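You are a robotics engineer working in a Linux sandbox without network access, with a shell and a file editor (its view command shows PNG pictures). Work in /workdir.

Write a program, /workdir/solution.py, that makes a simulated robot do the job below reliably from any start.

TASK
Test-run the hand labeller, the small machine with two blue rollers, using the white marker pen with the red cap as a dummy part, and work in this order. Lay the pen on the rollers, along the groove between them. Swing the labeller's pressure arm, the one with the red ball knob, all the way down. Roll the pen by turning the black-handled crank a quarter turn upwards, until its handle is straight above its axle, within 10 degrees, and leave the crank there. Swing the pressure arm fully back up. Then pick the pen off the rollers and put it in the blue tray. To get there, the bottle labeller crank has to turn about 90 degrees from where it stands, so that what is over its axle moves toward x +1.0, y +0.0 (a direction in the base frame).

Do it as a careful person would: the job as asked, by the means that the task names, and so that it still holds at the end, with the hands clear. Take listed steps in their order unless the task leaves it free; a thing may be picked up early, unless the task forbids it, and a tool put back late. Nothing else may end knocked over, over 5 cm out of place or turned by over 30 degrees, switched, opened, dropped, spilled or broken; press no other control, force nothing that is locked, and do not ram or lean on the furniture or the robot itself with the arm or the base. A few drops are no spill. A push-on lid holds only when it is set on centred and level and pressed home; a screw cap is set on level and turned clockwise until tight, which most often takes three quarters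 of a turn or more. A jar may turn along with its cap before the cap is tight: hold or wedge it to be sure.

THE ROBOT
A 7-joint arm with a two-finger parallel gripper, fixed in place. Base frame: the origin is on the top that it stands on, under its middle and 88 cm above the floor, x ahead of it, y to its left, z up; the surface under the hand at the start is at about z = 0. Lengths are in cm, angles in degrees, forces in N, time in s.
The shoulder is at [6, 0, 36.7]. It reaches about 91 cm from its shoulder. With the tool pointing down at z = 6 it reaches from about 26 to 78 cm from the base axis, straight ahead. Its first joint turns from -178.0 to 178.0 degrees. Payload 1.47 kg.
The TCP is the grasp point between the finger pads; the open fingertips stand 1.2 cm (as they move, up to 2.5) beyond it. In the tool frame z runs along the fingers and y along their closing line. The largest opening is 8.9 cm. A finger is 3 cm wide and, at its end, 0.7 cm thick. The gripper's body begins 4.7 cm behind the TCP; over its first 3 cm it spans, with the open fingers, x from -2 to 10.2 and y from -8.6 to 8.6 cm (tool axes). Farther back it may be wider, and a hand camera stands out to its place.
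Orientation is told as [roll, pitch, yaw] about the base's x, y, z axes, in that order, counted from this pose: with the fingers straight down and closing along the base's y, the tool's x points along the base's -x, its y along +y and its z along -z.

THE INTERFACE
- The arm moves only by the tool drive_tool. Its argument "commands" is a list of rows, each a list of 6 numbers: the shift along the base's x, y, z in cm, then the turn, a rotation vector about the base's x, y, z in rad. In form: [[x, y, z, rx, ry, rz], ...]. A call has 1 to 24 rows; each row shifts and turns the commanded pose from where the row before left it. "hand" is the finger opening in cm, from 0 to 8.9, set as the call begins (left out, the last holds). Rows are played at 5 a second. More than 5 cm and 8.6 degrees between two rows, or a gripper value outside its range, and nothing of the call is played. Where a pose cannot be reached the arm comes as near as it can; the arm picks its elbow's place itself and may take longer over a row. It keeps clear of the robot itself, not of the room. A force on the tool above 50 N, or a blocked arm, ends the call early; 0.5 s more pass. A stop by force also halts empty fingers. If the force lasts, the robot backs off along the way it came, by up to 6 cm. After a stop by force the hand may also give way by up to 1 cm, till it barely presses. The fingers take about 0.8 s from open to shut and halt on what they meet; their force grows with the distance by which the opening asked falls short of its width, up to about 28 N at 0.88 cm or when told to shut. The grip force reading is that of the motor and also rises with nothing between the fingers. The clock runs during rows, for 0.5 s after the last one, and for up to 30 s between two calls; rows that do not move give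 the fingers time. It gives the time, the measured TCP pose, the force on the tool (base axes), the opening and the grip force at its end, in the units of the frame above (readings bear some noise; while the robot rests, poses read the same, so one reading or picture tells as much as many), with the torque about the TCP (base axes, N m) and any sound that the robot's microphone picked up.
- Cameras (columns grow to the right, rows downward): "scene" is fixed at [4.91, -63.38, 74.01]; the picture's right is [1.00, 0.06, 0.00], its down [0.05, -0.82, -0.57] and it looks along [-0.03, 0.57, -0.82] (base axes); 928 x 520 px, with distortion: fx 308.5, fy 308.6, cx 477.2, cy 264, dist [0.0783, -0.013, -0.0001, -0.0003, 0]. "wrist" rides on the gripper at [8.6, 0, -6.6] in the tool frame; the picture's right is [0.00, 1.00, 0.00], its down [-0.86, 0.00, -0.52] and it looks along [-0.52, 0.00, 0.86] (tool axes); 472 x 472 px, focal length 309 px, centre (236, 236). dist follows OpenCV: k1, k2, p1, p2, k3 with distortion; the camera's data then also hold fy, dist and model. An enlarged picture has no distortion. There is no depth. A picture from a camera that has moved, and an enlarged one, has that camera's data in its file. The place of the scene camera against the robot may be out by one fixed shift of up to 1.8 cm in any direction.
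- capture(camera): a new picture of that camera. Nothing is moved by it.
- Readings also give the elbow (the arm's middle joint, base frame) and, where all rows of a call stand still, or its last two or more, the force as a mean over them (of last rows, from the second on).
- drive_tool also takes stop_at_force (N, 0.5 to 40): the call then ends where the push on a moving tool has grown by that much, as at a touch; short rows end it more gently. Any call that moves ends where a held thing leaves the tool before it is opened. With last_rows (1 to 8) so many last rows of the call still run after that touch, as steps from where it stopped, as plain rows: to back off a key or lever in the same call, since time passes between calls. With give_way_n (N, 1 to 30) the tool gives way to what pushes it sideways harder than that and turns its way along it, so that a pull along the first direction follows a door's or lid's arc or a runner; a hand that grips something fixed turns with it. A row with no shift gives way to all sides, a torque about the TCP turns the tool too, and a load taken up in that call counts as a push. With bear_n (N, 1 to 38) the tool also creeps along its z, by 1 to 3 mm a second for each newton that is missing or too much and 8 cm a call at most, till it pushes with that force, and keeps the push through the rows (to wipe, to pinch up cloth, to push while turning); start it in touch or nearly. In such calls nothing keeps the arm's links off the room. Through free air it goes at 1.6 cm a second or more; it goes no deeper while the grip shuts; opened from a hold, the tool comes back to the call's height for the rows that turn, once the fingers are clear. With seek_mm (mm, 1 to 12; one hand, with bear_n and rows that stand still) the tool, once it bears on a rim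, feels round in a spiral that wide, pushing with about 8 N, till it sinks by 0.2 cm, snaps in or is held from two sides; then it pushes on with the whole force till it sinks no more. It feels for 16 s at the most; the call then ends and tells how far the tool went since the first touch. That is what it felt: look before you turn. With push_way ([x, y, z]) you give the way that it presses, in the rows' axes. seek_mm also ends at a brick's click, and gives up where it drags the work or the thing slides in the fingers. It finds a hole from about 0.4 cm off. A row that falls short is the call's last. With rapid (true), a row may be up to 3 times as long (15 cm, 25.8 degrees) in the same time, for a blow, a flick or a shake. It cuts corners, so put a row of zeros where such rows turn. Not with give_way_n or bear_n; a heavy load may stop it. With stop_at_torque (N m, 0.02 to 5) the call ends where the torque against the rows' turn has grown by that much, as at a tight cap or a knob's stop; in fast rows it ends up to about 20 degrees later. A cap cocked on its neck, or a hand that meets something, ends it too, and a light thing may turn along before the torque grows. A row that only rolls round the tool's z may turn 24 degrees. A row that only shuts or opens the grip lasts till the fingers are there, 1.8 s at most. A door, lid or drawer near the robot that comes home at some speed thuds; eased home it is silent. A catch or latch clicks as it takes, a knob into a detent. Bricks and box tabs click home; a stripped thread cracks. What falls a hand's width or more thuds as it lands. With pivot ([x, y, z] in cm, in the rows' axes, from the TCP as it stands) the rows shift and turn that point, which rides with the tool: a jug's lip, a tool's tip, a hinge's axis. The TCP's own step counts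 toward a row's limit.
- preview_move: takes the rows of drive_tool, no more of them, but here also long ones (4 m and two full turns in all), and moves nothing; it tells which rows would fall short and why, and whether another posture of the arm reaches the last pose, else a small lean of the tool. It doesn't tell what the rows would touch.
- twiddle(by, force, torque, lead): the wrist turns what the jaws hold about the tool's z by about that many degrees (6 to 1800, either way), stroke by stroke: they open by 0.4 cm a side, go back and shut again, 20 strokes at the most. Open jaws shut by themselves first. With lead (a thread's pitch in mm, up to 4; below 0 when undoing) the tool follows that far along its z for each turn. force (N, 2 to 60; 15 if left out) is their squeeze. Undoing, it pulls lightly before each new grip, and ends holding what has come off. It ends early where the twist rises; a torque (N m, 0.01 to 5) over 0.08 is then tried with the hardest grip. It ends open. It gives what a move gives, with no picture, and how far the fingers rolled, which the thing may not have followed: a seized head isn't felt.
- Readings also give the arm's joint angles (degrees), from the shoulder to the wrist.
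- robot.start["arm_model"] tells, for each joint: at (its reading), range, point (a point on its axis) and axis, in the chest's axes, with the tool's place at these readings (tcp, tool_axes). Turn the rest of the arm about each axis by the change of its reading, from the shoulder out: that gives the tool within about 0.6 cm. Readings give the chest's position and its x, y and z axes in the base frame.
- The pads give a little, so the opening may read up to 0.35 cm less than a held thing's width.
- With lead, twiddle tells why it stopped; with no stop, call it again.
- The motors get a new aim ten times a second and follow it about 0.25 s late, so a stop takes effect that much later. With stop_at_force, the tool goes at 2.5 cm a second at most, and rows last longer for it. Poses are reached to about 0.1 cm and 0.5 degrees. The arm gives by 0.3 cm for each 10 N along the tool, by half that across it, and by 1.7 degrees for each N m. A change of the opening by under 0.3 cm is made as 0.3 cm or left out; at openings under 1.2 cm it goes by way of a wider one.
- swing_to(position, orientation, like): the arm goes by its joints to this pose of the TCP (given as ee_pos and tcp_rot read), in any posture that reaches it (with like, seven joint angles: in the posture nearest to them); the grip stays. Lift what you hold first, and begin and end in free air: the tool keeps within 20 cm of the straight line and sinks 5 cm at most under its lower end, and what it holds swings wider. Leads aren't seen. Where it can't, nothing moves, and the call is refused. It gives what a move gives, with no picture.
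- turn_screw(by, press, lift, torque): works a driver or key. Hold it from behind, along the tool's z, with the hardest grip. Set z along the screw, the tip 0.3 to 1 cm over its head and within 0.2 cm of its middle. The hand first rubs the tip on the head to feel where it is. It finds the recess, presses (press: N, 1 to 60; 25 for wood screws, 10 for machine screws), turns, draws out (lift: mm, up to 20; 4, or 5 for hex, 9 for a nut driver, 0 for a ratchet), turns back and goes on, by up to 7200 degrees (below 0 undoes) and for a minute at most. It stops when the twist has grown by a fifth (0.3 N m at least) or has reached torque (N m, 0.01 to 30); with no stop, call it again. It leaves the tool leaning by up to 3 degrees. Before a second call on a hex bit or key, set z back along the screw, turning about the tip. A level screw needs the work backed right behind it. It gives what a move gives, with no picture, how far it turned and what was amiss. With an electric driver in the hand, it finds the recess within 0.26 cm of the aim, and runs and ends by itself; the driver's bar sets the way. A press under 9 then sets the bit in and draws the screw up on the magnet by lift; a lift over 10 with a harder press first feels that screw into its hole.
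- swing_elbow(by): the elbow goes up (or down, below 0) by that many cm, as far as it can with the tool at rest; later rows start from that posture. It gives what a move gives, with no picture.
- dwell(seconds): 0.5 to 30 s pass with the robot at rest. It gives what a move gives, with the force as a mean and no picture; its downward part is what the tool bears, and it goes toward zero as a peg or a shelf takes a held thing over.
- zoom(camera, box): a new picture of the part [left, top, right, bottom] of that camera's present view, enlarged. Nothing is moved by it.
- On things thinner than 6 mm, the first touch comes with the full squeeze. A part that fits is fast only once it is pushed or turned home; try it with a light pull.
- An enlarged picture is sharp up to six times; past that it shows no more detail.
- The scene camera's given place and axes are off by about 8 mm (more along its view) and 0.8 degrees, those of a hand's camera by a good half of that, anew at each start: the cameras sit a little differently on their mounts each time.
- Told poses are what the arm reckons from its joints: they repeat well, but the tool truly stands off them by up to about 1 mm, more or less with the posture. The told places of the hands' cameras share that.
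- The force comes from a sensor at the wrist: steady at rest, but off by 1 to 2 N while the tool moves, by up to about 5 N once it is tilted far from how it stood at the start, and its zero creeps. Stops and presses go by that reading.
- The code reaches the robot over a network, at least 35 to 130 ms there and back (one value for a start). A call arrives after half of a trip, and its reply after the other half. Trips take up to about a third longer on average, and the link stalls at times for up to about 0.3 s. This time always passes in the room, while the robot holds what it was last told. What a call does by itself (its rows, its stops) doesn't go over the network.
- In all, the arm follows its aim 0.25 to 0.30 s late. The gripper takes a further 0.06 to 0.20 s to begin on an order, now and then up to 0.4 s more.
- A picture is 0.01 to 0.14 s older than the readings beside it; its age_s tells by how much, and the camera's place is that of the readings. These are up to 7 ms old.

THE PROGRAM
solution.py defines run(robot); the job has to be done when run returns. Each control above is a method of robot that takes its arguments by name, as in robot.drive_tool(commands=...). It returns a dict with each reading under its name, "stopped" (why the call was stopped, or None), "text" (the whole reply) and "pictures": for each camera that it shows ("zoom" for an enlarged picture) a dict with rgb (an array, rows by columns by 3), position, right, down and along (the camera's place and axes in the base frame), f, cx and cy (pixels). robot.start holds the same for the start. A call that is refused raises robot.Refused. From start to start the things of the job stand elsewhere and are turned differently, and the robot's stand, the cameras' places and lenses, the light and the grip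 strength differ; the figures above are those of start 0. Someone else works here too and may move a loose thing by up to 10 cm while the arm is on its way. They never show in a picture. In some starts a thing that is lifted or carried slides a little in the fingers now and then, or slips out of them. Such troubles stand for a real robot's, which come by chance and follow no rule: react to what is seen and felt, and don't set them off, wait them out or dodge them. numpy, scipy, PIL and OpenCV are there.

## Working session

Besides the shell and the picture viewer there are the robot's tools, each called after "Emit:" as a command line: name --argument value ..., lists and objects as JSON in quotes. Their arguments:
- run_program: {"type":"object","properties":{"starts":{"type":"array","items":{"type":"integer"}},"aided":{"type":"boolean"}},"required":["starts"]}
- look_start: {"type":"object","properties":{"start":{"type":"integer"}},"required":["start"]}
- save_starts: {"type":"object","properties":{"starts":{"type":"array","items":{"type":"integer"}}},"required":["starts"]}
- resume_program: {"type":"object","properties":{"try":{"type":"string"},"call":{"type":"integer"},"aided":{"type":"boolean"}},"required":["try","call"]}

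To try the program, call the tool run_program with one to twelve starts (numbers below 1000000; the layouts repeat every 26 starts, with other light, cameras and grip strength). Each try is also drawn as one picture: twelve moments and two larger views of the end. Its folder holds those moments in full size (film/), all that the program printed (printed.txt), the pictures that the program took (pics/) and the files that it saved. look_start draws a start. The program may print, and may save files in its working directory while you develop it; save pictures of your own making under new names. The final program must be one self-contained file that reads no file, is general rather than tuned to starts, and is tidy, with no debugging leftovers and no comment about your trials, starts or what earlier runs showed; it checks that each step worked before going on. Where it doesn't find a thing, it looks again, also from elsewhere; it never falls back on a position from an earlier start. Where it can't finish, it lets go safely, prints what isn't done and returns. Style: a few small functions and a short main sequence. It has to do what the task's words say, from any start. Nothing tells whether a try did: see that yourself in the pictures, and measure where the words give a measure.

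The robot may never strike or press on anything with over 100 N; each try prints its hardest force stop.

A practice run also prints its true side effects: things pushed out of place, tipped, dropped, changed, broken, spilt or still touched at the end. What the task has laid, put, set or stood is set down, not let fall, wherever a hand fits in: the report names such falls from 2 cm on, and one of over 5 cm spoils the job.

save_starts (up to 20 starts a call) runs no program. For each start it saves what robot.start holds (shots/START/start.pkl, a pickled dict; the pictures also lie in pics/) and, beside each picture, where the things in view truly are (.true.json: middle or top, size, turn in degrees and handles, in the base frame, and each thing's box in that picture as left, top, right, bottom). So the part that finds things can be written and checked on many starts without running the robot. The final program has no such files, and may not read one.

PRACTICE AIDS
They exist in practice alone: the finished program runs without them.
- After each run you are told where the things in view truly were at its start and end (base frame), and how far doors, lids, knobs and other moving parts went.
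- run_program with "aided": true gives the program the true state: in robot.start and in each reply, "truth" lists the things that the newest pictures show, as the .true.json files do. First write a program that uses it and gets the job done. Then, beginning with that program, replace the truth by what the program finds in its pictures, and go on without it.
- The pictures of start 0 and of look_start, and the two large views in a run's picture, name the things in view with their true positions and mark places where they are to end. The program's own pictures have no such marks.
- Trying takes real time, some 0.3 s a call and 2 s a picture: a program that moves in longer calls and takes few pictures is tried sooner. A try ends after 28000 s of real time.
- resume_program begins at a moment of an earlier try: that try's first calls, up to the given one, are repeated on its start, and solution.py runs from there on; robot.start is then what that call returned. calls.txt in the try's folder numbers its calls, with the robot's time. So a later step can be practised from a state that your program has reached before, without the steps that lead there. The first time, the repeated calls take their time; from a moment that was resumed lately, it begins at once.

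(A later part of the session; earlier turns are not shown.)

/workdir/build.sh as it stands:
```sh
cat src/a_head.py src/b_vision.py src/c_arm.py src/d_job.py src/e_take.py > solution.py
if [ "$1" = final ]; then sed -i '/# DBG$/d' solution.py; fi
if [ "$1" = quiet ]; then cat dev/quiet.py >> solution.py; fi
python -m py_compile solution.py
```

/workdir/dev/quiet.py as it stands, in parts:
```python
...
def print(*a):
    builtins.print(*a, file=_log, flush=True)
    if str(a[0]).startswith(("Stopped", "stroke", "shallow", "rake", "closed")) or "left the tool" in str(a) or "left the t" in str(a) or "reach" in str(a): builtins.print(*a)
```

Emit:
run_program --starts '[3,4,5,6,7,9]'

```text
start 3: the program ran to its end; ended at 235 s after 132 calls; force stops 4, the hardest at 57 N; side effects: none; picture: runs/063_start3/film.png
truly, at the start (base frame, cm): marker pen middle [31.1, -41.4, 0.9], turned -59.0 degrees; bottle labeller rollers top [57.0, -40.0, 6.7], turned -90.0 degrees; bottle labeller pressure arm middle [64.2, -40.0, 20.6], turned to -0.0 degrees (shut 0.0, open 85.0); bottle labeller crank middle [54.0, -43.8, 6.0], turned to 90.0 degrees (shut 0.0, open 360.0); catch tray middle [24.4, -73.8, 2.5], turned -93.0 degrees; vial crimper lever middle [52.8, -17.4, 30.0], turned to -0.0 degrees (shut 0.0, open 70.0); bottle cap middle [28.0, -30.0, 9.3], turned -61.0 degrees; bottle cap middle [20.0, -21.0, 9.3], turned 155.0 degrees; pill bottle middle [28.0, -30.0, 4.9], turned -61.0 degrees; vial crimper ram middle [54.5, -11.0, 16.6], slid to -0.0 (shut 0.0, open 4.5); pill bottle middle [20.0, -39.0, 4.9], turned -40.0 degrees; desiccant canister middle [36.0, -25.4, 1.0], turned 16.0 degrees; pill bottle middle [20.0, -21.0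, 4.9], turned 155.0 degrees; desiccant canister middle [36.1, -20.9, 1.0], turned -162.0 degrees; desiccant canister middle [35.8, -16.5, 1.0], turned -107.0 degrees; bottle labeller idle roller middle [59.1, -40.0, 6.0], turned to 0.0 degrees (shut 0.0, open 360.0)
truly, at the end (base frame, cm): marker pen middle [22.9, -72.6, 1.4], turned 53.0 degrees; bottle labeller rollers top [57.0, -40.0, 6.7], turned -90.0 degrees; bottle labeller pressure arm middle [64.2, -40.0, 20.6], turned to 0.0 degrees (shut 0.0, open 85.0); bottle labeller crank middle [54.9, -43.8, 6.9], turned to 182.3 degrees (shut 0.0, open 360.0); catch tray middle [24.4, -73.8, 2.5], turned -93.0 degrees; sample tablet middle [35.8, -93.0, 0.8], turned -90.0 degrees; sample dish middle [38.0, -93.0, 0.7], turned -90.0 degrees; record pad middle [22.5, -99.0, 0.5], turned -87.0 degrees; pill bottle middle [20.0, -39.0, 4.9], turned -40.0 degrees; thickness gauge data key middle [54.2, -99.0, 15.3], slid to -0.0 (shut 0.0, open 0.3); thickness gauge plunger middle [56.3, -99.0, 24.4], slid to 4.99 (shut 0.0, open 5.0); rubber stamp middle [27.0, -112.0, 3.9], turned -90.0 degrees; blister card middle [39.0, -109.0, 0.3], turned -89.0 degrees
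truly, parts that move: bottle labeller pressure arm turns from 0 (shut) to 85 (open) degrees: -0 at the start, -0 to 85 on the way, 0 at the end; bottle labeller crank turns from 0 (shut) to 360 (open) degrees: 90 at the start, 90 to 182.3 on the way, 182.3 at the end; vial crimper lever turns from 0 (shut) to 70 (open) degrees: -0 at the start, -0 to -0 on the way, -0 at the end; vial crimper ram slides from 0 (shut) to 45 (open) mm: -0 at the start, -0 to -0 on the way, -0 at the end; bottle labeller idle roller turns from 0 (shut) to 360 (open) degrees: 0 at the start, -259.7 to 0 on the way, -176.5 at the end; syrup filler stroke dial turns from 0 (shut) to 180 (open) degrees: 90 at the start, 90 to 90 on the way, 90 at the end; syrup filler lever turns from 0 (shut) to 60 (open) degrees: -0 at the start, -0 to -0 on the way, -0 at the end; thickness gauge data key slides from 0 (shut) to 3 (open) mm: -0 at the start, -0 to -0 on the way, -0 at the end
   stop: stopped in row 2: the held thing left the too [ 69.79 -41.78  22.98] [ 0.5 -0.9 -1.1]
stroke
closed 1.68 [0.5 1.2 1.3]

start 4: the program ran to its end; ended at 176 s after 103 calls; force stops 0; side effects: none; picture: runs/063_start4/film.png
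truly, at the start (base frame, cm): marker pen middle [32.6, -44.9, 0.9], turned 13.0 degrees; bottle labeller rollers top [57.0, -40.0, 6.7], turned -90.0 degrees; bottle labeller pressure arm middle [64.2, -40.0, 20.6], turned to -0.0 degrees (shut 0.0, open 85.0); bottle labeller crank middle [54.0, -43.8, 6.0], turned to 90.0 degrees (shut 0.0, open 360.0); catch tray middle [12.0, -65.6, 2.5], turned -179.0 degrees
truly, at the end (base frame, cm): marker pen middle [11.9, -66.0, 1.2], turned 6.0 degrees; bottle labeller rollers top [57.0, -40.0, 6.7], turned -90.0 degrees; bottle labeller pressure arm middle [64.2, -40.0, 20.6], turned to -0.0 degrees (shut 0.0, open 85.0); bottle labeller crank middle [54.9, -43.8, 6.9], turned to 179.8 degrees (shut 0.0, open 360.0); catch tray middle [12.0, -65.6, 2.5], turned -179.0 degrees; pill bottle middle [20.0, -39.0, 4.9], turned -40.0 degrees; record pad middle [22.5, -99.0, 0.5], turned -87.0 degrees; bottle cap middle [28.0, -30.0, 9.3], turned -61.0 degrees; pill bottle middle [28.0, -30.0, 4.9], turned -61.0 degrees; sample dish middle [38.0, -93.0, 0.7], turned -90.0 degrees; sample tablet middle [40.2, -93.0, 0.8], turned -90.0 degrees
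truly, parts that move: bottle labeller pressure arm turns from 0 (shut) to 85 (open) degrees: -0 at the start, -0 to 85 on the way, -0 at the end; bottle labeller crank turns from 0 (shut) to 360 (open) degrees: 90 at the start, 89 to 179.8 on the way, 179.8 at the end; bottle labeller idle roller turns from 0 (shut) to 360 (open) degrees: 0 at the start, -236 to 0 on the way, -150.6 at the end; vial crimper lever turns from 0 (shut) to 70 (open) degrees: -0 at the start, -0 to -0 on the way, -0 at the end; vial crimper ram slides from 0 (shut) to 45 (open) mm: -0 at the start, -0 to -0 on the way, -0 at the end; syrup filler stroke dial turns from 0 (shut) to 180 (open) degrees: 90 at the start, 90 to 90 on the way, 90 at the end
   stop: stopped in row 2: the held thing left the too [ 70.02 -41.88  22.47] [-2.1 -1.6  1.3]
stroke
closed 1.68 [0.2 0.7 2. ]

start 5: the program ran to its end; ended at 162 s after 96 calls; force stops 0; side effects: none; picture: runs/063_start5/film.png
truly, at the start (base frame, cm): marker pen middle [43.2, -42.3, 0.9], turned 67.0 degrees; bottle labeller rollers top [57.0, -40.0, 6.7], turned -90.0 degrees; bottle labeller pressure arm middle [64.2, -40.0, 20.6], turned to -0.0 degrees (shut 0.0, open 85.0); bottle labeller crank middle [54.0, -43.8, 6.0], turned to 90.0 degrees (shut 0.0, open 360.0); catch tray middle [24.5, -72.6, 2.5], turned 158.0 degrees; bottle cap middle [28.0, -30.0, 9.3], turned -61.0 degrees; bottle cap middle [20.0, -21.0, 9.3], turned 155.0 degrees; pill bottle middle [20.0, -39.0, 4.9], turned -40.0 degrees; vial crimper lever middle [52.8, -17.4, 30.0], turned to -0.0 degrees (shut 0.0, open 70.0); pill bottle middle [28.0, -30.0, 4.9], turned -61.0 degrees; pill bottle middle [20.0, -21.0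, 4.9], turned 155.0 degrees
truly, at the end (base frame, cm): marker pen middle [22.9, -72.3, 1.3], turned 4.0 degrees; catch tray middle [24.5, -72.6, 2.5], turned 158.0 degrees; sample tablet middle [35.8, -93.0, 0.8], turned -90.0 degrees; sample tablet middle [38.0, -93.0, 0.8], turned -90.0 degrees; sample dish middle [38.0, -93.0, 0.7], turned -90.0 degrees; sample tablet middle [40.2, -93.0, 0.8], turned -90.0 degrees; record pad middle [22.5, -99.0, 0.5], turned -87.0 degrees; pill bottle middle [20.0, -39.0, 4.9], turned -40.0 degrees; bottle cap middle [28.0, -30.0, 9.3], turned -61.0 degrees; thickness gauge plunger middle [56.3, -99.0, 24.4], slid to 4.99 (shut 0.0, open 5.0); pill bottle middle [28.0, -30.0, 4.9], turned -61.0 degrees; blister card middle [39.0, -109.0, 0.3], turned -89.0 degrees
truly, parts that move: bottle labeller pressure arm turns from 0 (shut) to 85 (open) degrees: -0 at the start, -0 to 85 on the way, 0 at the end; bottle labeller crank turns from 0 (shut) to 360 (open) degrees: 90 at the start, 90 to 183 on the way, 183 at the end; vial crimper lever turns from 0 (shut) to 70 (open) degrees: -0 at the start, -0 to -0 on the way, -0 at the end; bottle labeller idle roller turns from 0 (shut) to 360 (open) degrees: 0 at the start, -268.8 to 0 on the way, -163.5 at the end; vial crimper ram slides from 0 (shut) to 45 (open) mm: -0 at the start, -0 to -0 on the way, -0 at the end; syrup filler stroke dial turns from 0 (shut) to 180 (open) degrees: 90 at the start, 90 to 90 on the way, 90 at the end; syrup filler lever turns from 0 (shut) to 60 (open) degrees: -0 at the start, -0 to -0 on the way, -0 at the end; thickness gauge data key slides from 0 (shut) to 3 (open) mm: -0 at the start, -0 to -0 on the way, -0 at the end
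stroke
closed 1.67 [-0.5  0.6  0.8]

start 6: the program ran to its end; ended at 269 s after 164 calls; force stops 0; side effects: none; picture: runs/063_start6/film.png
truly, at the start (base frame, cm): marker pen middle [32.7, -45.6, 0.9], turned 70.0 degrees; bottle labeller rollers top [57.0, -40.0, 6.7], turned -90.0 degrees; bottle labeller pressure arm middle [64.2, -40.0, 20.6], turned to -0.0 degrees (shut 0.0, open 85.0); bottle labeller crank middle [54.0, -43.8, 6.0], turned to 90.0 degrees (shut 0.0, open 360.0); catch tray middle [4.2, -66.0, 2.5], turned 35.0 degrees; bottle cap middle [20.0, -21.0, 9.3], turned 155.0 degrees; bottle cap middle [28.0, -30.0, 9.3], turned -61.0 degrees; pill bottle middle [20.0, -39.0, 4.9], turned -40.0 degrees; pill bottle middle [20.0, -21.0, 4.9], turned 155.0 degrees; pill bottle middle [28.0, -30.0, 4.9], turned -61.0 degrees
truly, at the end (base frame, cm): marker pen middle [3.7, -66.1, 1.4], turned 38.0 degrees; bottle labeller rollers top [57.0, -40.0, 6.7], turned -90.0 degrees; bottle labeller pressure arm middle [64.2, -40.0, 20.6], turned to 0.0 degrees (shut 0.0, open 85.0); bottle labeller crank middle [54.9, -43.8, 6.9], turned to 179.8 degrees (shut 0.0, open 360.0); catch tray middle [4.2, -66.0, 2.5], turned 35.0 degrees; pill bottle middle [20.0, -39.0, 4.9], turned -40.0 degrees; record pad middle [22.5, -99.0, 0.5], turned -87.0 degrees; bottle cap middle [28.0, -30.0, 9.3], turned -61.0 degrees
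truly, parts that move: bottle labeller pressure arm turns from 0 (shut) to 85 (open) degrees: -0 at the start, -0 to 85 on the way, 0 at the end; bottle labeller crank turns from 0 (shut) to 360 (open) degrees: 90 at the start, 90 to 179.8 on the way, 179.8 at the end; vial crimper lever turns from 0 (shut) to 70 (open) degrees: -0 at the start, -0 to -0 on the way, -0 at the end; bottle labeller idle roller turns from 0 (shut) to 360 (open) degrees: 0 at the start, -175.2 to 0 on the way, -96.8 at the end; vial crimper ram slides from 0 (shut) to 45 (open) mm: -0 at the start, -0 to -0 on the way, -0 at the end; syrup filler stroke dial turns from 0 (shut) to 180 (open) degrees: 90 at the start, 90 to 90 on the way, 90 at the end
stroke
stroke
stroke
stroke
shallow 1.51
shallow 1.48
closed 1.6 [3.8 0.3 5. ]
   stop: stopped in row 5: the held thing left the too [ 56.99 -40.04  11.33] [ 0.3  0.  -0.3]
stroke
shallow 1.51
closed 1.68 [0.8 0.3 2.4]
   stop: stopped in row 8: the held thing left the too [ 32.31 -56.2   17.97] [ 0.3  0.3 -0.1]

start 7: the program ran to its end; ended at 182 s after 107 calls; force stops 0; side effects: none; picture: runs/063_start7/film.png
truly, at the start (base frame, cm): marker pen middle [34.6, -41.5, 0.9], turned -47.0 degrees; bottle labeller rollers top [57.0, -40.0, 6.7], turned -90.0 degrees; bottle labeller pressure arm middle [64.2, -40.0, 20.6], turned to -0.0 degrees (shut 0.0, open 85.0); bottle labeller crank middle [54.0, -43.8, 6.0], turned to 90.0 degrees (shut 0.0, open 360.0); catch tray middle [24.6, -62.7, 2.5], turned -28.0 degrees; vial crimper lever middle [52.8, -17.4, 30.0], turned to -0.0 degrees (shut 0.0, open 70.0); bottle cap middle [28.0, -30.0, 9.3], turned -61.0 degrees; bottle cap middle [20.0,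 -21.0, 9.3], turned 155.0 degrees; vial crimper ram middle [54.5, -11.0, 16.6], slid to -0.0 (shut 0.0, open 4.5); pill bottle middle [28.0, -30.0, 4.9], turned -61.0 degrees; desiccant canister middle [36.0, -25.4, 1.0], turned 16.0 degrees; pill bottle middle [20.0, -39.0, 4.9], turned -40.0 degrees; pill bottle middle [20.0, -21.0, 4.9], turned 155.0 degrees; desiccant canister middle [36.1, -20.9, 1.0], turned -162.0 degrees; desiccant canister middle [35.8, -16.5, 1.0], turned -107.0 degrees; bottle labeller idle roller middle [59.1, -40.0, 6.0], turned to 0.0 degrees (shut 0.0, open 360.0)
truly, at the end (base frame, cm): marker pen middle [24.4, -62.3, 1.2], turned -21.0 degrees; bottle labeller pressure arm middle [64.2, -40.0, 20.6], turned to -0.0 degrees (shut 0.0, open 85.0); bottle labeller crank middle [54.9, -43.8, 6.9], turned to 181.6 degrees (shut 0.0, open 360.0); catch tray middle [24.6, -62.7, 2.5], turned -28.0 degrees; pill bottle middle [20.0, -39.0, 4.9], turned -40.0 degrees; bottle cap middle [28.0, -30.0, 9.3], turned -61.0 degrees; pill bottle middle [28.0, -30.0, 4.9], turned -61.0 degrees; sample tablet middle [35.8, -93.0, 0.8], turned -90.0 degrees; sample tablet middle [38.0, -93.0, 0.8], turned -90.0 degrees; sample dish middle [38.0, -93.0, 0.7], turned -90.0 degrees; sample tablet middle [40.2, -93.0, 0.8], turned -90.0 degrees; record pad middle [22.5, -99.0, 0.5], turned -87.0 degrees; bottle labeller idle roller middle [59.1, -40.0, 6.0], turned to -87.7 degrees (shut 0.0, open 360.0); pill bottle middle [20.0, -21.0, 4.9], turned 155.0 degrees
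truly, parts that move: bottle labeller pressure arm turns from 0 (shut) to 85 (open) degrees: -0 at the start, -0 to 85 on the way, -0 at the end; bottle labeller crank turns from 0 (shut) to 360 (open) degrees: 90 at the start, 90 to 181.6 on the way, 181.6 at the end; vial crimper lever turns from 0 (shut) to 70 (open) degrees: -0 at the start, -0 to -0 on the way, -0 at the end; vial crimper ram slides from 0 (shut) to 45 (open) mm: -0 at the start, -0 to -0 on the way, -0 at the end; bottle labeller idle roller turns from 0 (shut) to 360 (open) degrees: 0 at the start, -184.1 to 0 on the way, -87.7 at the end; syrup filler stroke dial turns from 0 (shut) to 180 (open) degrees: 90 at the start, 90 to 90 on the way, 90 at the end; syrup filler lever turns from 0 (shut) to 60 (open) degrees: -0 at the start, -0 to -0 on the way, -0 at the end
   stop: stopped in row 2: the held thing left the too [ 70.01 -41.76  22.42] [-1.1 -1.9  1. ]
stroke
stroke
closed 1.68 [0.6 0.2 1.4]

start 9: the program ran to its end; ended at 213 s after 120 calls; force stops 1, the hardest at 54 N; side effects: none; picture: runs/063_start9/film.png
truly, at the start (base frame, cm): marker pen middle [30.4, -42.3, 0.9], turned -48.0 degrees; bottle labeller rollers top [57.0, -40.0, 6.7], turned -90.0 degrees; bottle labeller pressure arm middle [64.2, -40.0, 20.6], turned to -0.0 degrees (shut 0.0, open 85.0); bottle labeller crank middle [54.0, -43.8, 6.0], turned to 90.0 degrees (shut 0.0, open 360.0); catch tray middle [8.0, -72.6, 2.5], turned 135.0 degrees; pill bottle middle [20.0, -39.0, 4.9], turned -40.0 degrees
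truly, at the end (base frame, cm): marker pen middle [7.6, -70.7, 1.2], turned 113.0 degrees; bottle labeller rollers top [57.0, -40.0, 6.7], turned -90.0 degrees; bottle labeller pressure arm middle [64.2, -40.0, 20.6], turned to -0.0 degrees (shut 0.0, open 85.0); bottle labeller crank middle [54.9, -43.8, 6.9], turned to 177.3 degrees (shut 0.0, open 360.0); catch tray middle [8.0, -72.6, 2.5], turned 135.0 degrees; pill bottle middle [20.0, -39.0, 4.9], turned -40.0 degrees
truly, parts that move: bottle labeller pressure arm turns from 0 (shut) to 85 (open) degrees: -0 at the start, -0 to 85 on the way, -0 at the end; bottle labeller crank turns from 0 (shut) to 360 (open) degrees: 90 at the start, 90 to 177.3 on the way, 177.3 at the end; bottle labeller idle roller turns from 0 (shut) to 360 (open) degrees: 0 at the start, -203.5 to 3.2 on the way, -114.9 at the end; vial crimper lever turns from 0 (shut) to 70 (open) degrees: -0 at the start, -0 to -0 on the way, -0 at the end; vial crimper ram slides from 0 (shut) to 45 (open) mm: -0 at the start, -0 to -0 on the way, -0 at the end; syrup filler stroke dial turns from 0 (shut) to 180 (open) degrees: 90 at the start, 90 to 90 on the way, 90 at the end
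   stop: stopped in row 1: the held thing left the too [ 70.16 -42.07  22.72] [-3.3 -2.2  0.4]
stroke
stroke
stroke
closed 1.67 [0.9 0.  2.4]
```

```bash
cd /workdir && for s in 3 9 4; do echo == $s; grep -v "^fit\|scores" runs/063_start$s/log.txt | cut -c1-200; done
```

```text
== 3
view [-40.3, 18.5, -6.0, 107.6, 17.9, 45.0, 122.6] [16.49, -9.6, 62.81]
view [-41.6, 15.6, 1.6, 113.0, -0.2, 32.6, 51.3] [15.81, -8.51, 63.5]
view [-85.7, 15.8, 35.9, 123.3, 52.5, 27.9, -97.0] [10.0, -11.79, 63.72]
plan [((False, 0, 0), 0), ((False, 0, 1.5), 3)]
grasp [-0.03 -0.02 -0.06] 1.68 [0.1 0.3 0.1]
in hand [-0.38 -0.01  2.04] [-0.986  0.005 -0.168]
held [-0.02  0.07 10.05] [-0.009  1.    -0.005]
   stop: stopped in row 9: the force on the tool chang [ 56.98 -40.1    9.88] [-0.2  0.6  1. ]
touch [ 0.02 -0.08  7.81] 7.18 [-0.2  0.6  1. ] [-0.06  0.   -0.01]
Done: lay the pen on the rollers
lever -0.5 0.68
knob grip 2.56 [-1.7 -1.   0.2] 24.7 [-29.1, 38.2, -4.1, 90.1, -17.1, 18.6, 28.1]
   stop: stopped in row 24: the arm was blocked (hand  [ 57.46 -39.26  24.22] [-0.7 -0.3  0.4]
lever 51.0 0.72
knob grip 2.56 [-1.3  0.5  0.2] 25.1 [-25.3, 26.0, -12.7, 114.5, -0.9, 5.4, 49.8]
knob end 87.6 2.52 [ 3.7  5.1 29.7] [-34.0, 29.5, -3.4, 123.4, 14.8, -10.4, 64.6]
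lever 85.5 0.73
Done: swing the pressure arm down
crank -2.0 0.52
crank grip 2.56 [ 0.   0.4 -0.2]
crank lag 97 -0.5 2.6 [-2.8 -0.1 -1.7]
crank 91.0 0.47
Done: turn the crank
lever 85.5 0.76
knob grip 2.56 [-2.4  1.3 -0.4] 24.6 [-29.1, 27.9, -8.5, 122.9, 16.2, -5.6, 61.2]
   stop: stopped in row 20: the force on the tool pass [ 54.33 -39.73  19.76] [-0.5 -0.9 -1.6]
lever 76.0 0.75
knob grip 2.56 [-1.8  0.9 -0.1] 25.0 [-27.7, 26.6, -10.6, 121.4, 10.1, -2.4, 59.5]
   stop: stopped in row 18: the force on the tool pass [ 55.07 -40.05  20.13] [ 1.1 -2.6 -1.9]
lever 71.0 0.76
knob grip 2.56 [-3.1  1.3  0. ] 24.9 [-26.8, 26.1, -12.0, 120.7, 4.0, -0.9, 61.0]
   stop: stopped in row 15: the force on the tool pass [ 55.21 -40.04  20.35] [ 2.2 -3.9 -0.1]
lever 70.0 0.75
knob grip 2.56 [-2.6  1.3 -0.1] 24.9 [-27.9, 25.8, -11.2, 120.4, 1.6, -0.5, 61.9]
   stop: stopped in row 16: the force on the tool pass [ 57.52 -40.38  22.84] [22.9 -8.6 10. ]
lever 57.5 0.78
knob grip 2.56 [-1.2  0.3 -0.1] 25.1 [-27.8, 25.5, -10.9, 116.9, -3.5, 3.3, 56.6]
   stop: stopped in row 2: the held thing left the too [ 69.79 -41.78  22.98] [ 0.5 -0.9 -1.1]
lever 0.0 0.67
Done: swing the pressure arm up
tray [ 24.3 -73.9   0. ] 85
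stroke
ledge [2.59 1.55 7.64] [ 0.2  0.3 -0.3]
closed 1.68 [0.5 1.2 1.3]
tray plan -50 12 1.5 0
tray seen [array([0.3, 1.1, 0. ])]
in hand [-0.1  -0.02  2.3 ] [-0.998  0.002 -0.057]
tray plan -50 8 1.5 1.5
   stop: stopped in row 9: the force on the tool chang [ 22.7  -72.11   3.54] [-0.2  0.2  0.4]
tray touch [-0.   -0.07  0.09] [-0.2  0.2  0.4]
Done: put the pen in the tray
== 9
view [-73.8, 20.4, 30.3, 108.7, 0.9, 43.2, 133.3] [12.61, -13.09, 62.6]
view [-77.1, 20.4, 39.1, 111.7, -20.3, 34.5, 64.8] [12.39, -12.92, 62.79]
view [-124.9, 48.4, 75.1, 125.9, -32.1, 19.3, -37.0] [-2.91, -21.58, 55.11]
elbow [-124.9, 48.4, 75.1] [-88.7, 16.6, 39.2]
plan [((False, 0, 0), 0), ((False, 0, 1.5), 3)]
grasp [ 0.01 -0.02 -0.08] 1.67 [-0.1  0.7  0.1]
in hand [-0.31 -0.09  1.89] [-0.982 -0.017 -0.19 ]
held [ 1.00e-02 -2.00e-02  1.02e+01] [0.017 1.    0.018]
   stop: stopped in row 8: the force on the tool chang [ 56.95 -40.02   9.95] [ 2.4  0.  -0.3]
touch [ 0.16 -0.01  8.04] 7.24 [ 2.4  0.  -0.3] [-0.02 -0.02 -0.03]
Done: lay the pen on the rollers
lever -0.5 0.77
knob grip 2.57 [1.6 1.1 0. ] 28.0 [-43.8, 39.6, 13.8, 88.0, -39.3, 22.9, 42.3]
knob end 86.1 2.51 [ 2.1  6.6 30.1] [-32.3, 28.9, -11.7, 123.4, -21.1, -10.0, 98.9]
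lever 85.0 0.61
Done: swing the pressure arm down
crank 4.0 0.42
crank grip 2.57 [ 0.  -0.3  0. ]
crank lag 94 0.4 2.6 [-3.1  0.4 -0.1]
crank 90.0 0.45
Done: turn the crank
lever 85.0 0.63
knob grip 2.57 [-1.   0.2  0. ] 27.6 [-34.5, 27.4, -9.0, 122.4, -21.9, -4.8, 94.9]
   stop: stopped in row 18: the force on the tool pass [ 54.43 -39.67  20.35] [-2.1 -0.7 -2.6]
lever 73.5 0.73
knob grip 2.57 [-2.8  0.8  0.2] 27.8 [-37.9, 25.8, -5.1, 119.7, -29.7, -0.1, 91.6]
   stop: stopped in row 1: the held thing left the too [ 70.16 -42.07  22.72] [-3.3 -2.2  0.4]
lever -0.5 0.8
Done: swing the pressure arm up
tray [  7.9 -72.7   0. ] 135
stroke
stroke
stroke
ledge [2.54 1.44 7.69] [ 0.1 -0.3 -0.2]
closed 1.67 [0.9 0.  2.4]
tray plan 20 0 1.5 -1.5
tray seen [array([0.7, 0.6, 0. ])]
in hand [ 0.01 -0.04  2.19] [-1.    -0.012  0.001]
tray plan 20 0 1.5 -1.5
   stop: stopped in row 9: the force on the tool chang [  7.86 -70.63   3.5 ] [0.3 0.2 0.5]
tray touch [ 0.02 -0.05  0.14] [0.3 0.2 0.5]
Done: put the pen in the tray
== 4
view [-76.8, 24.0, 33.6, 104.7, -1.8, 45.4, 130.8] [12.51, -14.8, 61.69]
view [-83.9, 22.8, 46.1, 111.3, -24.0, 35.2, 62.0] [11.3, -14.22, 62.29]
view [-125.2, 54.4, 77.2, 121.7, -36.0, 26.6, -38.8] [-3.9, -23.01, 52.79]
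elbow [-125.2, 54.4, 77.2] [-88.1, 18.3, 36.9]
plan [((False, 0, 0), 0), ((False, 0, 1.5), 3)]
grasp [-0.02 -0.04  0.01] 1.68 [0.  0.3 0.5]
in hand [-0.48  0.19  2.24] [-0.984 -0.006 -0.176]
held [-0.22  0.02  9.77] [ 0.008  1.    -0.001]
   stop: stopped in row 9: the force on the tool chang [ 57.18 -40.11   9.94] [-0.3  0.6  1. ]
touch [ 0.03 -0.02  7.64] 7.24 [-0.3  0.6  1. ] [-0.01  0.02 -0.01]
Done: lay the pen on the rollers
lever 0.0 0.68
knob grip 2.56 [0.6 0.7 0.1] 27.8 [-47.4, 40.3, 18.7, 87.6, -44.8, 24.4, 45.4]
knob end 86.7 2.52 [-0.7  7.3 29.8] [-32.7, 29.3, -13.3, 121.6, -35.0, -9.2, 111.6]
lever 86.5 0.7
Done: swing the pressure arm down
crank -3.0 0.5
crank grip 2.56 [0.  0.2 0. ]
crank lag 95 -0.1 2.59 [-2.9 -0.3 -0.7]
crank 88.0 0.43
Done: turn the crank
lever 86.5 0.6
knob grip 2.56 [ 2.  -0.7  1. ] 27.5 [-37.2, 28.1, -8.3, 120.7, -36.7, -4.6, 109.1]
   stop: stopped in row 2: the held thing left the too [ 70.02 -41.88  22.47] [-2.1 -1.6  1.3]
lever 0.0 0.58
Done: swing the pressure arm up
tray [ 12.1 -65.6   0. ] 0
stroke
ledge [2.59 1.48 7.71] [-0.2  0.2  0.3]
closed 1.68 [0.2 0.7 2. ]
tray plan -90 0 0 0
tray seen [array([-0.3,  0.6,  0. ])]
in hand [-0.11  0.14  2.46] [-0.999 -0.009 -0.037]
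tray plan -90 0 0 0
   stop: stopped in row 10: the force on the tool chan [ 12.03 -65.79   3.5 ] [0.2 0.3 0.5]
tray touch [-0.08 -0.02 -0.13] [0.2 0.3 0.5]
Done: put the pen in the tray
```

```bash
cd /workdir && for s in 5 6 7; do echo == $s; grep -v "^fit\|scores\|^view" runs/063_start$s/log.txt | cut -c1-200; done
```

```text
== 5
elbow [-122.8, 41.6, 73.3] [-74.8, 14.4, 24.1]
plan [((False, 0, 0), 0), ((False, 0, -1.5), 3)]
grasp [-0.03  0.01  0.05] 1.67 [-0.2  0.5  0.4]
in hand [-0.43 -0.04  1.94] [-0.985  0.001 -0.172]
held [ 0.    0.12 10.12] [ 0.002  1.    -0.004]
   stop: stopped in row 8: the force on the tool chang [ 56.94 -40.09   9.81] [-0.7  0.5  0.8]
touch [ 0.08 -0.05  7.83] 7.12 [-0.7  0.5  0.8] [-0.04 -0.06  0.01]
Done: lay the pen on the rollers
lever 0.0 0.68
knob grip 2.56 [-1.7 -0.3  0.4] 28.0 [-36.1, 38.1, 4.0, 90.0, -26.7, 19.3, 33.7]
knob end 85.9 2.56 [-4.5  5.8 21.4] [-33.5, 28.0, -7.1, 124.4, -1.5, -8.7, 79.9]
lever 85.5 0.78
Done: swing the pressure arm down
crank -1.0 0.54
crank grip 2.56 [-0.3  0.4  0.1]
crank lag 96 -0.3 2.6 [-3.4  0.7 -0.7]
crank 91.0 0.46
Done: turn the crank
lever 85.5 0.72
knob grip 2.56 [ 0.2  0.  -1.9] 28.2 [-32.9, 27.7, -8.0, 123.4, -4.5, -5.9, 78.9]
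knob end -2.4 2.53 [-23.1   4.2   3.4] [-34.7, 39.7, 2.6, 87.4, -27.3, 20.8, 35.1]
lever 0.0 0.72
Done: swing the pressure arm up
tray [ 24.5 -72.5   0. ] 160
stroke
ledge [2.49 1.44 7.68] [-0.7  0.4 -0.1]
closed 1.67 [-0.5  0.6  0.8]
tray plan -90 4 1.5 -1.5
tray seen [array([-0.4, -0.7,  0. ])]
in hand [-0.14 -0.02  2.08] [-0.998  0.002 -0.064]
tray plan -100 8 1.5 0
   stop: stopped in row 7: the force on the tool chang [ 23.04 -71.76   3.49] [-0.2 -0.2  0.2]
tray touch [-0.01 -0.06  0.26] [-0.2 -0.2  0.2]
Done: put the pen in the tray
== 6
elbow [-126.9, 51.8, 77.3] [-105.8, 20.1, 59.0]
plan [((False, 0, 0), 0), ((False, 0, 1.5), 3)]
grasp [-0.03 -0.01 -0.  ] 1.68 [-0.1  0.   0.3]
in hand [-0.4  -0.1   1.92] [-0.986 -0.003 -0.167]
held [ 0.11  0.04 10.08] [-0.001  1.    -0.005]
   stop: stopped in row 7: the force on the tool chang [ 56.75 -40.12  10.  ] [ 0.6 -0.3  0.7]
touch [0.02 0.02 8.05] 7.3 [ 0.6 -0.3  0.7] [ 0.03 -0.02 -0.01]
Done: lay the pen on the rollers
lever -0.5 0.76
knob grip 2.56 [-0.3 -0.1  0.4] 28.1 [-50.5, 40.9, 22.6, 87.7, -49.4, 25.2, 48.1]
knob end 85.2 2.56 [-1.8  4.7 21.9] [-36.1, 28.3, -11.0, 120.6, -44.1, -7.2, 119.0]
lever 84.5 0.79
Done: swing the pressure arm down
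crank 1.0 0.5
crank grip 2.56 [ 0.1 -0.1  0. ]
crank lag 94 -0.1 2.59 [-2.8 -0.6 -1.1]
crank 91.0 0.51
Done: turn the crank
lever 84.5 0.76
knob grip 2.56 [-3.2  1.1  0.5] 27.5 [-40.7, 27.5, -5.2, 119.8, -44.4, -2.7, 113.1]
knob end -3.8 2.52 [-27.7   5.    8.5] [-48.7, 42.7, 21.1, 84.6, -48.0, 26.8, 46.8]
lever -0.5 0.79
Done: swing the pressure arm up
tray [  3.9 -66.1   0. ] 35
stroke
stroke
stroke
stroke
ledge [2.58 1.45 7.61] [ 0.  -0.1  0.1]
shallow 1.51
ledge [2.52 1.49 7.61] [ 0.   0.  -0.2]
shallow 1.48
ledge [2.6  1.55 7.48] [ 0.  -0.1  0. ]
closed 1.6 [3.8 0.3 5. ]
   stop: stopped in row 5: the held thing left the too [ 56.99 -40.04  11.33] [ 0.3  0.  -0.3]
elbow [-101.7, 39.5, 64.2] [-57.7, 20.7, 12.5]
stroke
ledge [2.5  1.49 7.61] [ 0.2 -0.1 -0.1]
shallow 1.51
ledge [2.59 1.48 7.54] [ 0.1 -0.1 -0.1]
closed 1.68 [0.8 0.3 2.4]
tray plan -50 0 0 0
   stop: stopped in row 8: the held thing left the too [ 32.31 -56.2   17.97] [ 0.3  0.3 -0.1]
plan [((False, 0, 0), 0), ((False, 0, 1.5), 3)]
grasp [ 0.   -0.02  0.04] 1.68 [ 0.  -0.1  0.1]
tray plan -50 0 0 0
tray seen [array([-0.5, -0.3,  0. ])]
in hand [-0.56 -0.14  2.2 ] [-0.98  -0.004 -0.198]
tray plan -50 0 0 0
   stop: stopped in row 8: the force on the tool chang [  3.67 -66.17   3.68] [-0.2  0.  -0.1]
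tray touch [-0.06 -0.11  0.25] [-0.2  0.  -0.1]
Done: put the pen in the tray
== 7
elbow [-107.5, 23.3, 59.5] [-100.0, 19.6, 51.4]
plan [((False, 0, 0), 0), ((False, 0, 1.5), 3)]
grasp [ 0.02  0.02 -0.03] 1.68 [-0.5 -0.3 -0.1]
in hand [-0.33  0.24  1.97] [-0.984  0.001 -0.179]
held [-0.21 -0.12 10.  ] [-0.002  1.     0.003]
   stop: stopped in row 9: the force on the tool chang [ 57.18 -40.     9.89] [-0.4 -0.3  0.7]
touch [-0.   -0.03  7.88] 7.19 [-0.4 -0.3  0.7] [ 0.06  0.01 -0.01]
Done: lay the pen on the rollers
lever 0.5 0.45
knob grip 2.56 [1.2 0.4 0.1] 28.1 [-42.6, 38.7, 12.0, 89.4, -37.2, 21.3, 40.3]
knob end 86.6 2.52 [ 1.2  7.5 30.1] [-32.7, 28.9, -11.2, 123.5, -20.9, -10.1, 97.5]
lever 86.5 0.86
Done: swing the pressure arm down
crank -6.0 0.51
crank grip 2.56 [ 0.3  0.3 -0.2]
crank lag 95 0.4 2.59 [-2.9  0.  -0.8]
crank 87.0 0.48
Done: turn the crank
lever 86.5 0.85
knob grip 2.56 [ 2.3 -1.1  1.2] 27.7 [-34.4, 27.9, -8.8, 122.7, -18.7, -5.9, 92.3]
   stop: stopped in row 2: the held thing left the too [ 70.01 -41.76  22.42] [-1.1 -1.9  1. ]
lever 0.5 0.41
Done: swing the pressure arm up
tray [ 24.6 -62.6   0. ] 155
stroke
stroke
ledge [2.6  1.54 7.69] [-0.1  0.1 -0.1]
closed 1.68 [0.6 0.2 1.4]
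tray plan -130 0 0 0
tray seen [array([-0.3,  0.8,  0. ])]
in hand [-0.11  0.25  2.31] [-0.996  0.    -0.094]
tray plan -130 0 0 0
   stop: stopped in row 7: the force on the tool chang [ 24.64 -62.85   4.05] [ 0.  -0.3  0.9]
tray touch [0.03 0.03 0.57] [ 0.  -0.3  0.9]
Done: put the pen in the tray
```

```bash
cd /workdir && ls dev runs/063_start3 && cut -c1-260 runs/063_start3/calls.txt | sed -n 25,100p; cat mkx.sh; cat dev/x.py; cat dev/kn.py
```

```text
dev:
base.py
crop.py
data.py
g.py
geo.py
h.py
kn.py
m
mos.py
pv.py
quiet.py
rep.py
sub.py
t1.py
t2.py
t3.py
t4.py
t5.py
t6.py
t7.py
t8.py
x.py

runs/063_start3:
calls.txt
film
film.png
log.txt
pics
printed.txt
solution.py
25 51.8 s drive_tool
26 53.0 s drive_tool
27 54.4 s drive_tool
28 54.5 s capture
29 57.2 s drive_tool
30 60.0 s drive_tool
31 61.8 s drive_tool
32 61.9 s capture
33 64.1 s drive_tool
34 65.6 s drive_tool
35 71.5 s drive_tool
36 72.9 s drive_tool
37 74.5 s drive_tool
38 74.6 s capture
39 77.0 s drive_tool
40 78.7 s drive_tool
41 82.1 s drive_tool
42 83.1 s drive_tool
43 84.1 s drive_tool
44 85.1 s drive_tool
45 86.2 s drive_tool
46 87.2 s drive_tool
47 88.2 s drive_tool
48 89.2 s drive_tool
49 92.0 s drive_tool
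50 94.2 s drive_tool
51 95.8 s drive_tool
52 95.9 s capture
53 97.3 s drive_tool
54 99.8 s drive_tool
55 101.4 s drive_tool
56 101.5 s capture
57 103.5 s drive_tool
58 105.1 s drive_tool
59 110.0 s drive_tool
60 111.2 s drive_tool
61 112.2 s drive_tool
62 113.6 s drive_tool
63 115.2 s drive_tool
64 115.3 s capture
65 116.8 s drive_tool
66 119.2 s drive_tool
67 120.6 s drive_tool
68 120.6 s capture
69 122.9 s drive_tool
70 124.5 s drive_tool
71 129.1 s drive_tool
72 130.5 s drive_tool
73 132.1 s drive_tool
74 132.2 s capture
75 135.2 s drive_tool
76 136.6 s drive_tool
77 140.6 s drive_tool
78 142.5 s drive_tool
79 144.1 s drive_tool
80 144.2 s capture
81 147.2 s drive_tool
82 148.8 s drive_tool
83 152.4 s drive_tool
84 154.4 s drive_tool
85 156.0 s drive_tool
86 156.1 s capture
87 158.9 s drive_tool
88 160.6 s drive_tool
89 164.2 s drive_tool
90 165.8 s drive_tool
91 167.4 s drive_tool
92 167.4 s capture
93 170.1 s drive_tool
94 171.5 s drive_tool
95 176.6 s drive_tool
96 177.6 s drive_tool
97 178.6 s drive_tool
98 179.6 s drive_tool
99 180.6 s drive_tool
100 181.6 s drive_tool
sh build.sh; cat dev/x.py >> solution.py; cat >> solution.py; python -m py_compile solution.py

KNOWN = {2: ((40.1, 57.07, 89.82), (-.44, .24, .54, .1, -.16, -.07)), 24: ((57., 59.86, .48), (-.78, .34, .65, -.05, -.08, -.29)),
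         19: ((68.56, 12.11, 44.85), (-.56, .31, -.37, .1, -.1, -.2)), 1: ((57.03, -40.05, -.25), (-.3, -.59, .22, .09, -.1, .19))}
class X:
    def __init__(s, robot, start):
        s.robot = robot; s.arm = Arm(robot); s.arm.read(robot.dwell(seconds=.5)); s.arm.aim = s.arm.position, s.arm.axes
        s.L = Frame(*KNOWN[start][0]); s.arm.mount = np.array(KNOWN[start][1]); s.gap = 3.0; s.v = 0; s.setup(0, 0)
        s.rest, s.rest_t = s.arm.force, s.arm.torque
    def setup(s, lean, yaw):
        h = far_side(s.L); s.up = tool(h - yaw * np.sign(wrap(h - s.L.yaw)), lean)
        s.across = -np.sign(s.up[:, 1] @ s.L.axes[:, 0]) / 2
        s.v0 = -np.sign(s.up[:, 0] @ s.L.axes[:, 1]) * (1.5 if lean == 0 else 0.0)
    def pose(s, u, z, t, gap):
        return corner_pose(s.L.point([u, s.v0 + s.v, z]), turn(s.L.axes[:, 1], -t) @ s.up, s.across * gap)
    def go(s, u, z, t, gap=None, step=.15, pressing=True, **o):
        if gap is not None and gap != s.gap: o['hand'] = gap; s.gap = gap
        s.aim = [u, z, t]
        return s.arm.follow([s.pose(u, z, t, s.gap)], step=step, degrees=1.5 if step < .9 else 6, pressing=pressing, **o)
    def by(s, du=0, dz=0, dt=0, dg=0, **o):
        s.go(s.aim[0] + du, s.aim[1] + dz, s.aim[2] + dt, round(s.gap + dg, 2), **o)
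    def ready(s, u, t, gap, z=7.9):
        s.go(u, z, t, gap, step=1, pressing=False); s.arm.read(s.robot.dwell(seconds=.5)); s.rest, s.rest_t = s.arm.force, s.arm.torque
    def F(s): return ((s.arm.force - s.rest) @ s.L.axes) * [-1, 1, 1]
    def tip(s): return s.L.local(s.arm.corner(s.across * s.arm.gap)) - [0, s.v0 + s.v, 0]
    def back(s):
        a = s.arm; r = a.corner(s.across * a.gap) - a.position
        return -(((a.torque - s.rest_t) * 100 - np.cross(r, a.force - s.rest)) @ s.L.axes[:, 1]) / (2.07 - s.tip()[0])
    def s(s):
        return '(%.2f,%.2f)F%.0f,%.0f,%.0f b%.1f' % (*s.tip()[[0, 2]], *s.F(), s.back())
    def truth(s):
        return {t['name']: t for t in s.robot.capture(camera='wrist').get('truth', [])}
    def t(s):
        T = s.truth(); p = T.get('marker pen'); c = s.L.local(np.array(p['centre']))
        return 'p(%.1f,%.1f)r%d i%.0f' % (c[0], c[2], p['tilt'], T.get('bottle labeller idle roller', {}).get('now', 0))
    def bear(s, i, f, k=.04, most=.2):
        for _ in range(8):
            m = f - s.F()[i]
            if m < .8: break
            d = min(k * m, most); s.by(du=d * (i == 0), dz=-d * (i == 2))
    def reset(s):
        up = s.up, s.across, s.v0; s.setup(0, 0)
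        s.go(-1.0, 8.2, 3, 0.0, step=1, pressing=False)
        s.arm.follow([s.pose(-1.0, 7.45, 3, 0), s.pose(1.0, 7.45, 3, 0), s.pose(1.0, 8.4, 4, 0)], step=.25)
        s.up, s.across, s.v0 = up
class Y(X):
    roll = 0
    def setup(s, lean, yaw): s.v0 = 0; s.across = 0
    def pose(s, u, z, t, gap):
        axes = turn(s.L.axes[:, 1], t) @ turn(s.L.axes[:, 0], s.roll) @ tool(s.L.yaw + 180)
        return corner_pose(s.L.point([u, s.v, z]), axes, s.across * gap)
def arc(x, g, rho):
    u, z = 2.07 - rho * np.cos(np.radians(g)), 6 + rho * np.sin(np.radians(g))
    return u, z, max(5, np.degrees(np.arctan2(u + x.gap / 2 - .1, 20.6 - z)) + 1)
def along(x, g0, g1, rho):
    gs = np.linspace(g0, g1, int(abs(g1 - g0) / 4) + 2)[1:]
    x.arm.follow([x.pose(*arc(x, g, rho), x.gap) for g in gs], step=.3, degrees=3, pressing=True); x.aim = list(arc(x, g1, rho))
def strokes(x, n, rho=2.7):
    for i in range(n):
        x.ready(-.9, 5, 1.9, z=7.7)
        x.arm.follow([x.pose(-.85, 7.2, 5, 1.9), x.pose(*arc(x, 23, rho), 1.9)], step=.25, pressing=True); out = [x.s()]
        along(x, 23, 36, rho); out += [x.s(), x.t()]
        along(x, 36, 52, rho); out += [x.s(), x.t()]
        print(i, ' '.join(out))
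        if np.hypot(*x.F()[[0, 2]]) > 2: return True
def unflip(arm, L):
    arm.via_hub(np.r_[48, bearing(L.origin - SHOULDER) - 15, 45, 0, 0, 0, 0])
    az = bearing(arm.position - SHOULDER)
    r = arm.robot.swing_to(position=arm.reply['ee_pos'], orientation=arm.reply['tcp_rot'], like=[az, 0, 0, 100, 0, 90, 0])
    arm.read(r); print('unflipped', arm.joints)
import re,sys
l=[l for l in open('runs/'+sys.argv[1]+'/log.txt') if l.startswith('fit labeller')][-1]
n=[float(x) for x in re.findall(r'-?\d+\.?\d*',l)]
print('KNOWN[0] =',((n[0],n[1],n[3]),tuple(n[6:12])))
```

View /workdir/runs/063_start3/film.png

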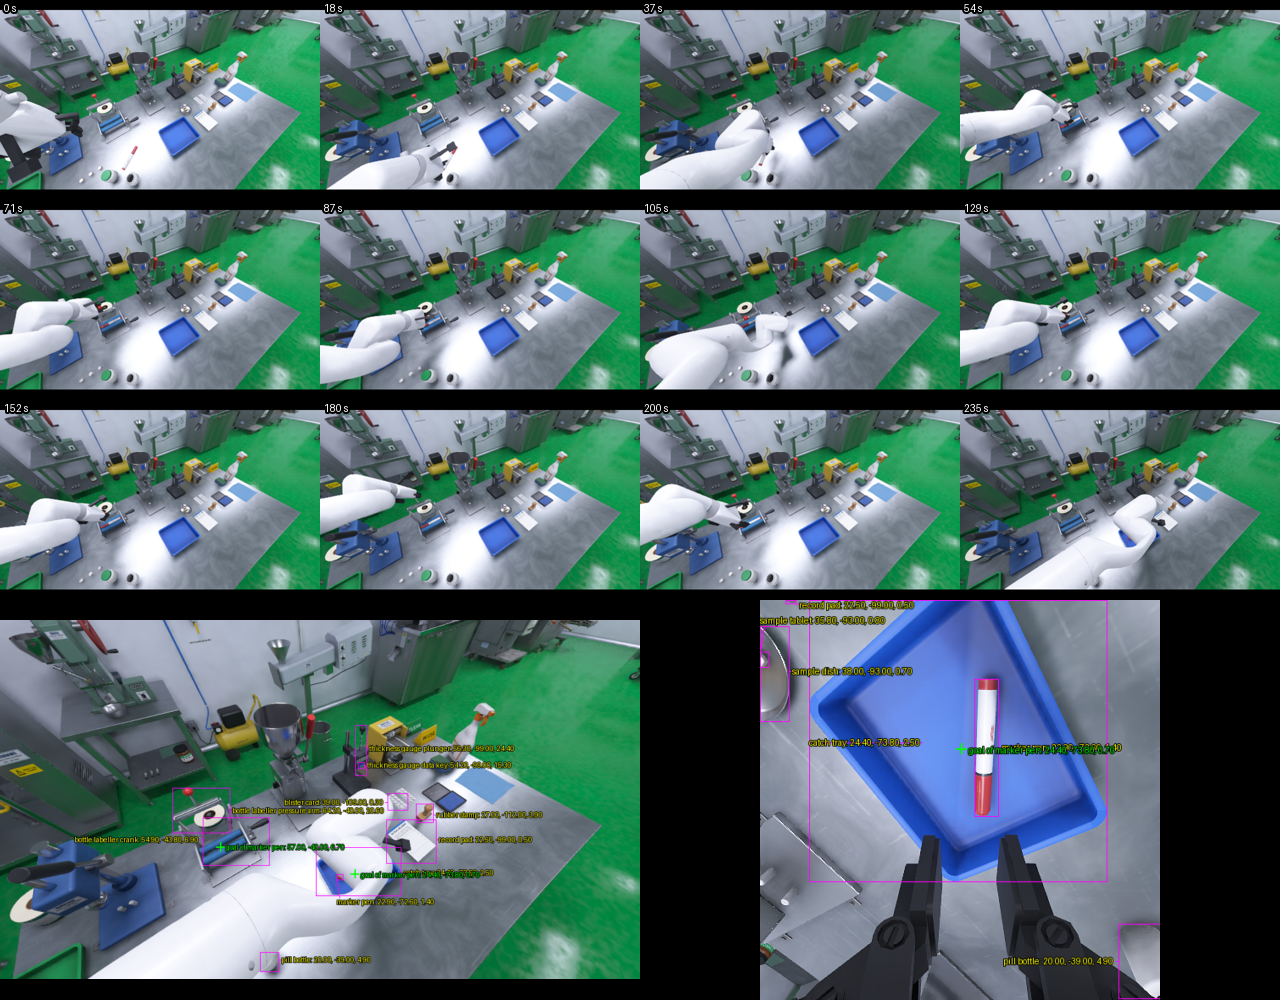

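```bash
cd /workdir && ls runs/063_start3/film && python - <<E
from PIL import Image
import glob
fs=sorted(glob.glob('runs/063_start3/film/*'))
print([Image.open(f).size for f in fs])
ims=[Image.open(fs[i]) for i in (4,5,7,8)]
w,h=ims[0].size
W=Image.new('RGB',(1400,1000))
for k,im in enumerate(ims):
    W.paste(im.crop((0,int(h*.25),int(w*.5),int(h*.89))).resize((700,500)),((k%2)*700,(k//2)*500))
W.save('/tmp/a.png')
E
python dev/kn.py 063_start3
```

```text
00_0s.png
01_18s.png
02_37s.png
03_54s.png
04_71s.png
05_87s.png
06_105s.png
07_129s.png
08_152s.png
09_180s.png
10_200s.png
11_235s.png
[(640, 400), (640, 400), (640, 400), (640, 400), (640, 400), (640, 400), (640, 400), (640, 400), (640, 400), (640, 400), (640, 400), (640, 400)]
KNOWN[0] = ((57.08, -39.99, 0.32), (-0.53, -0.2, 0.04, 0.06, -0.04, 0.03))
```

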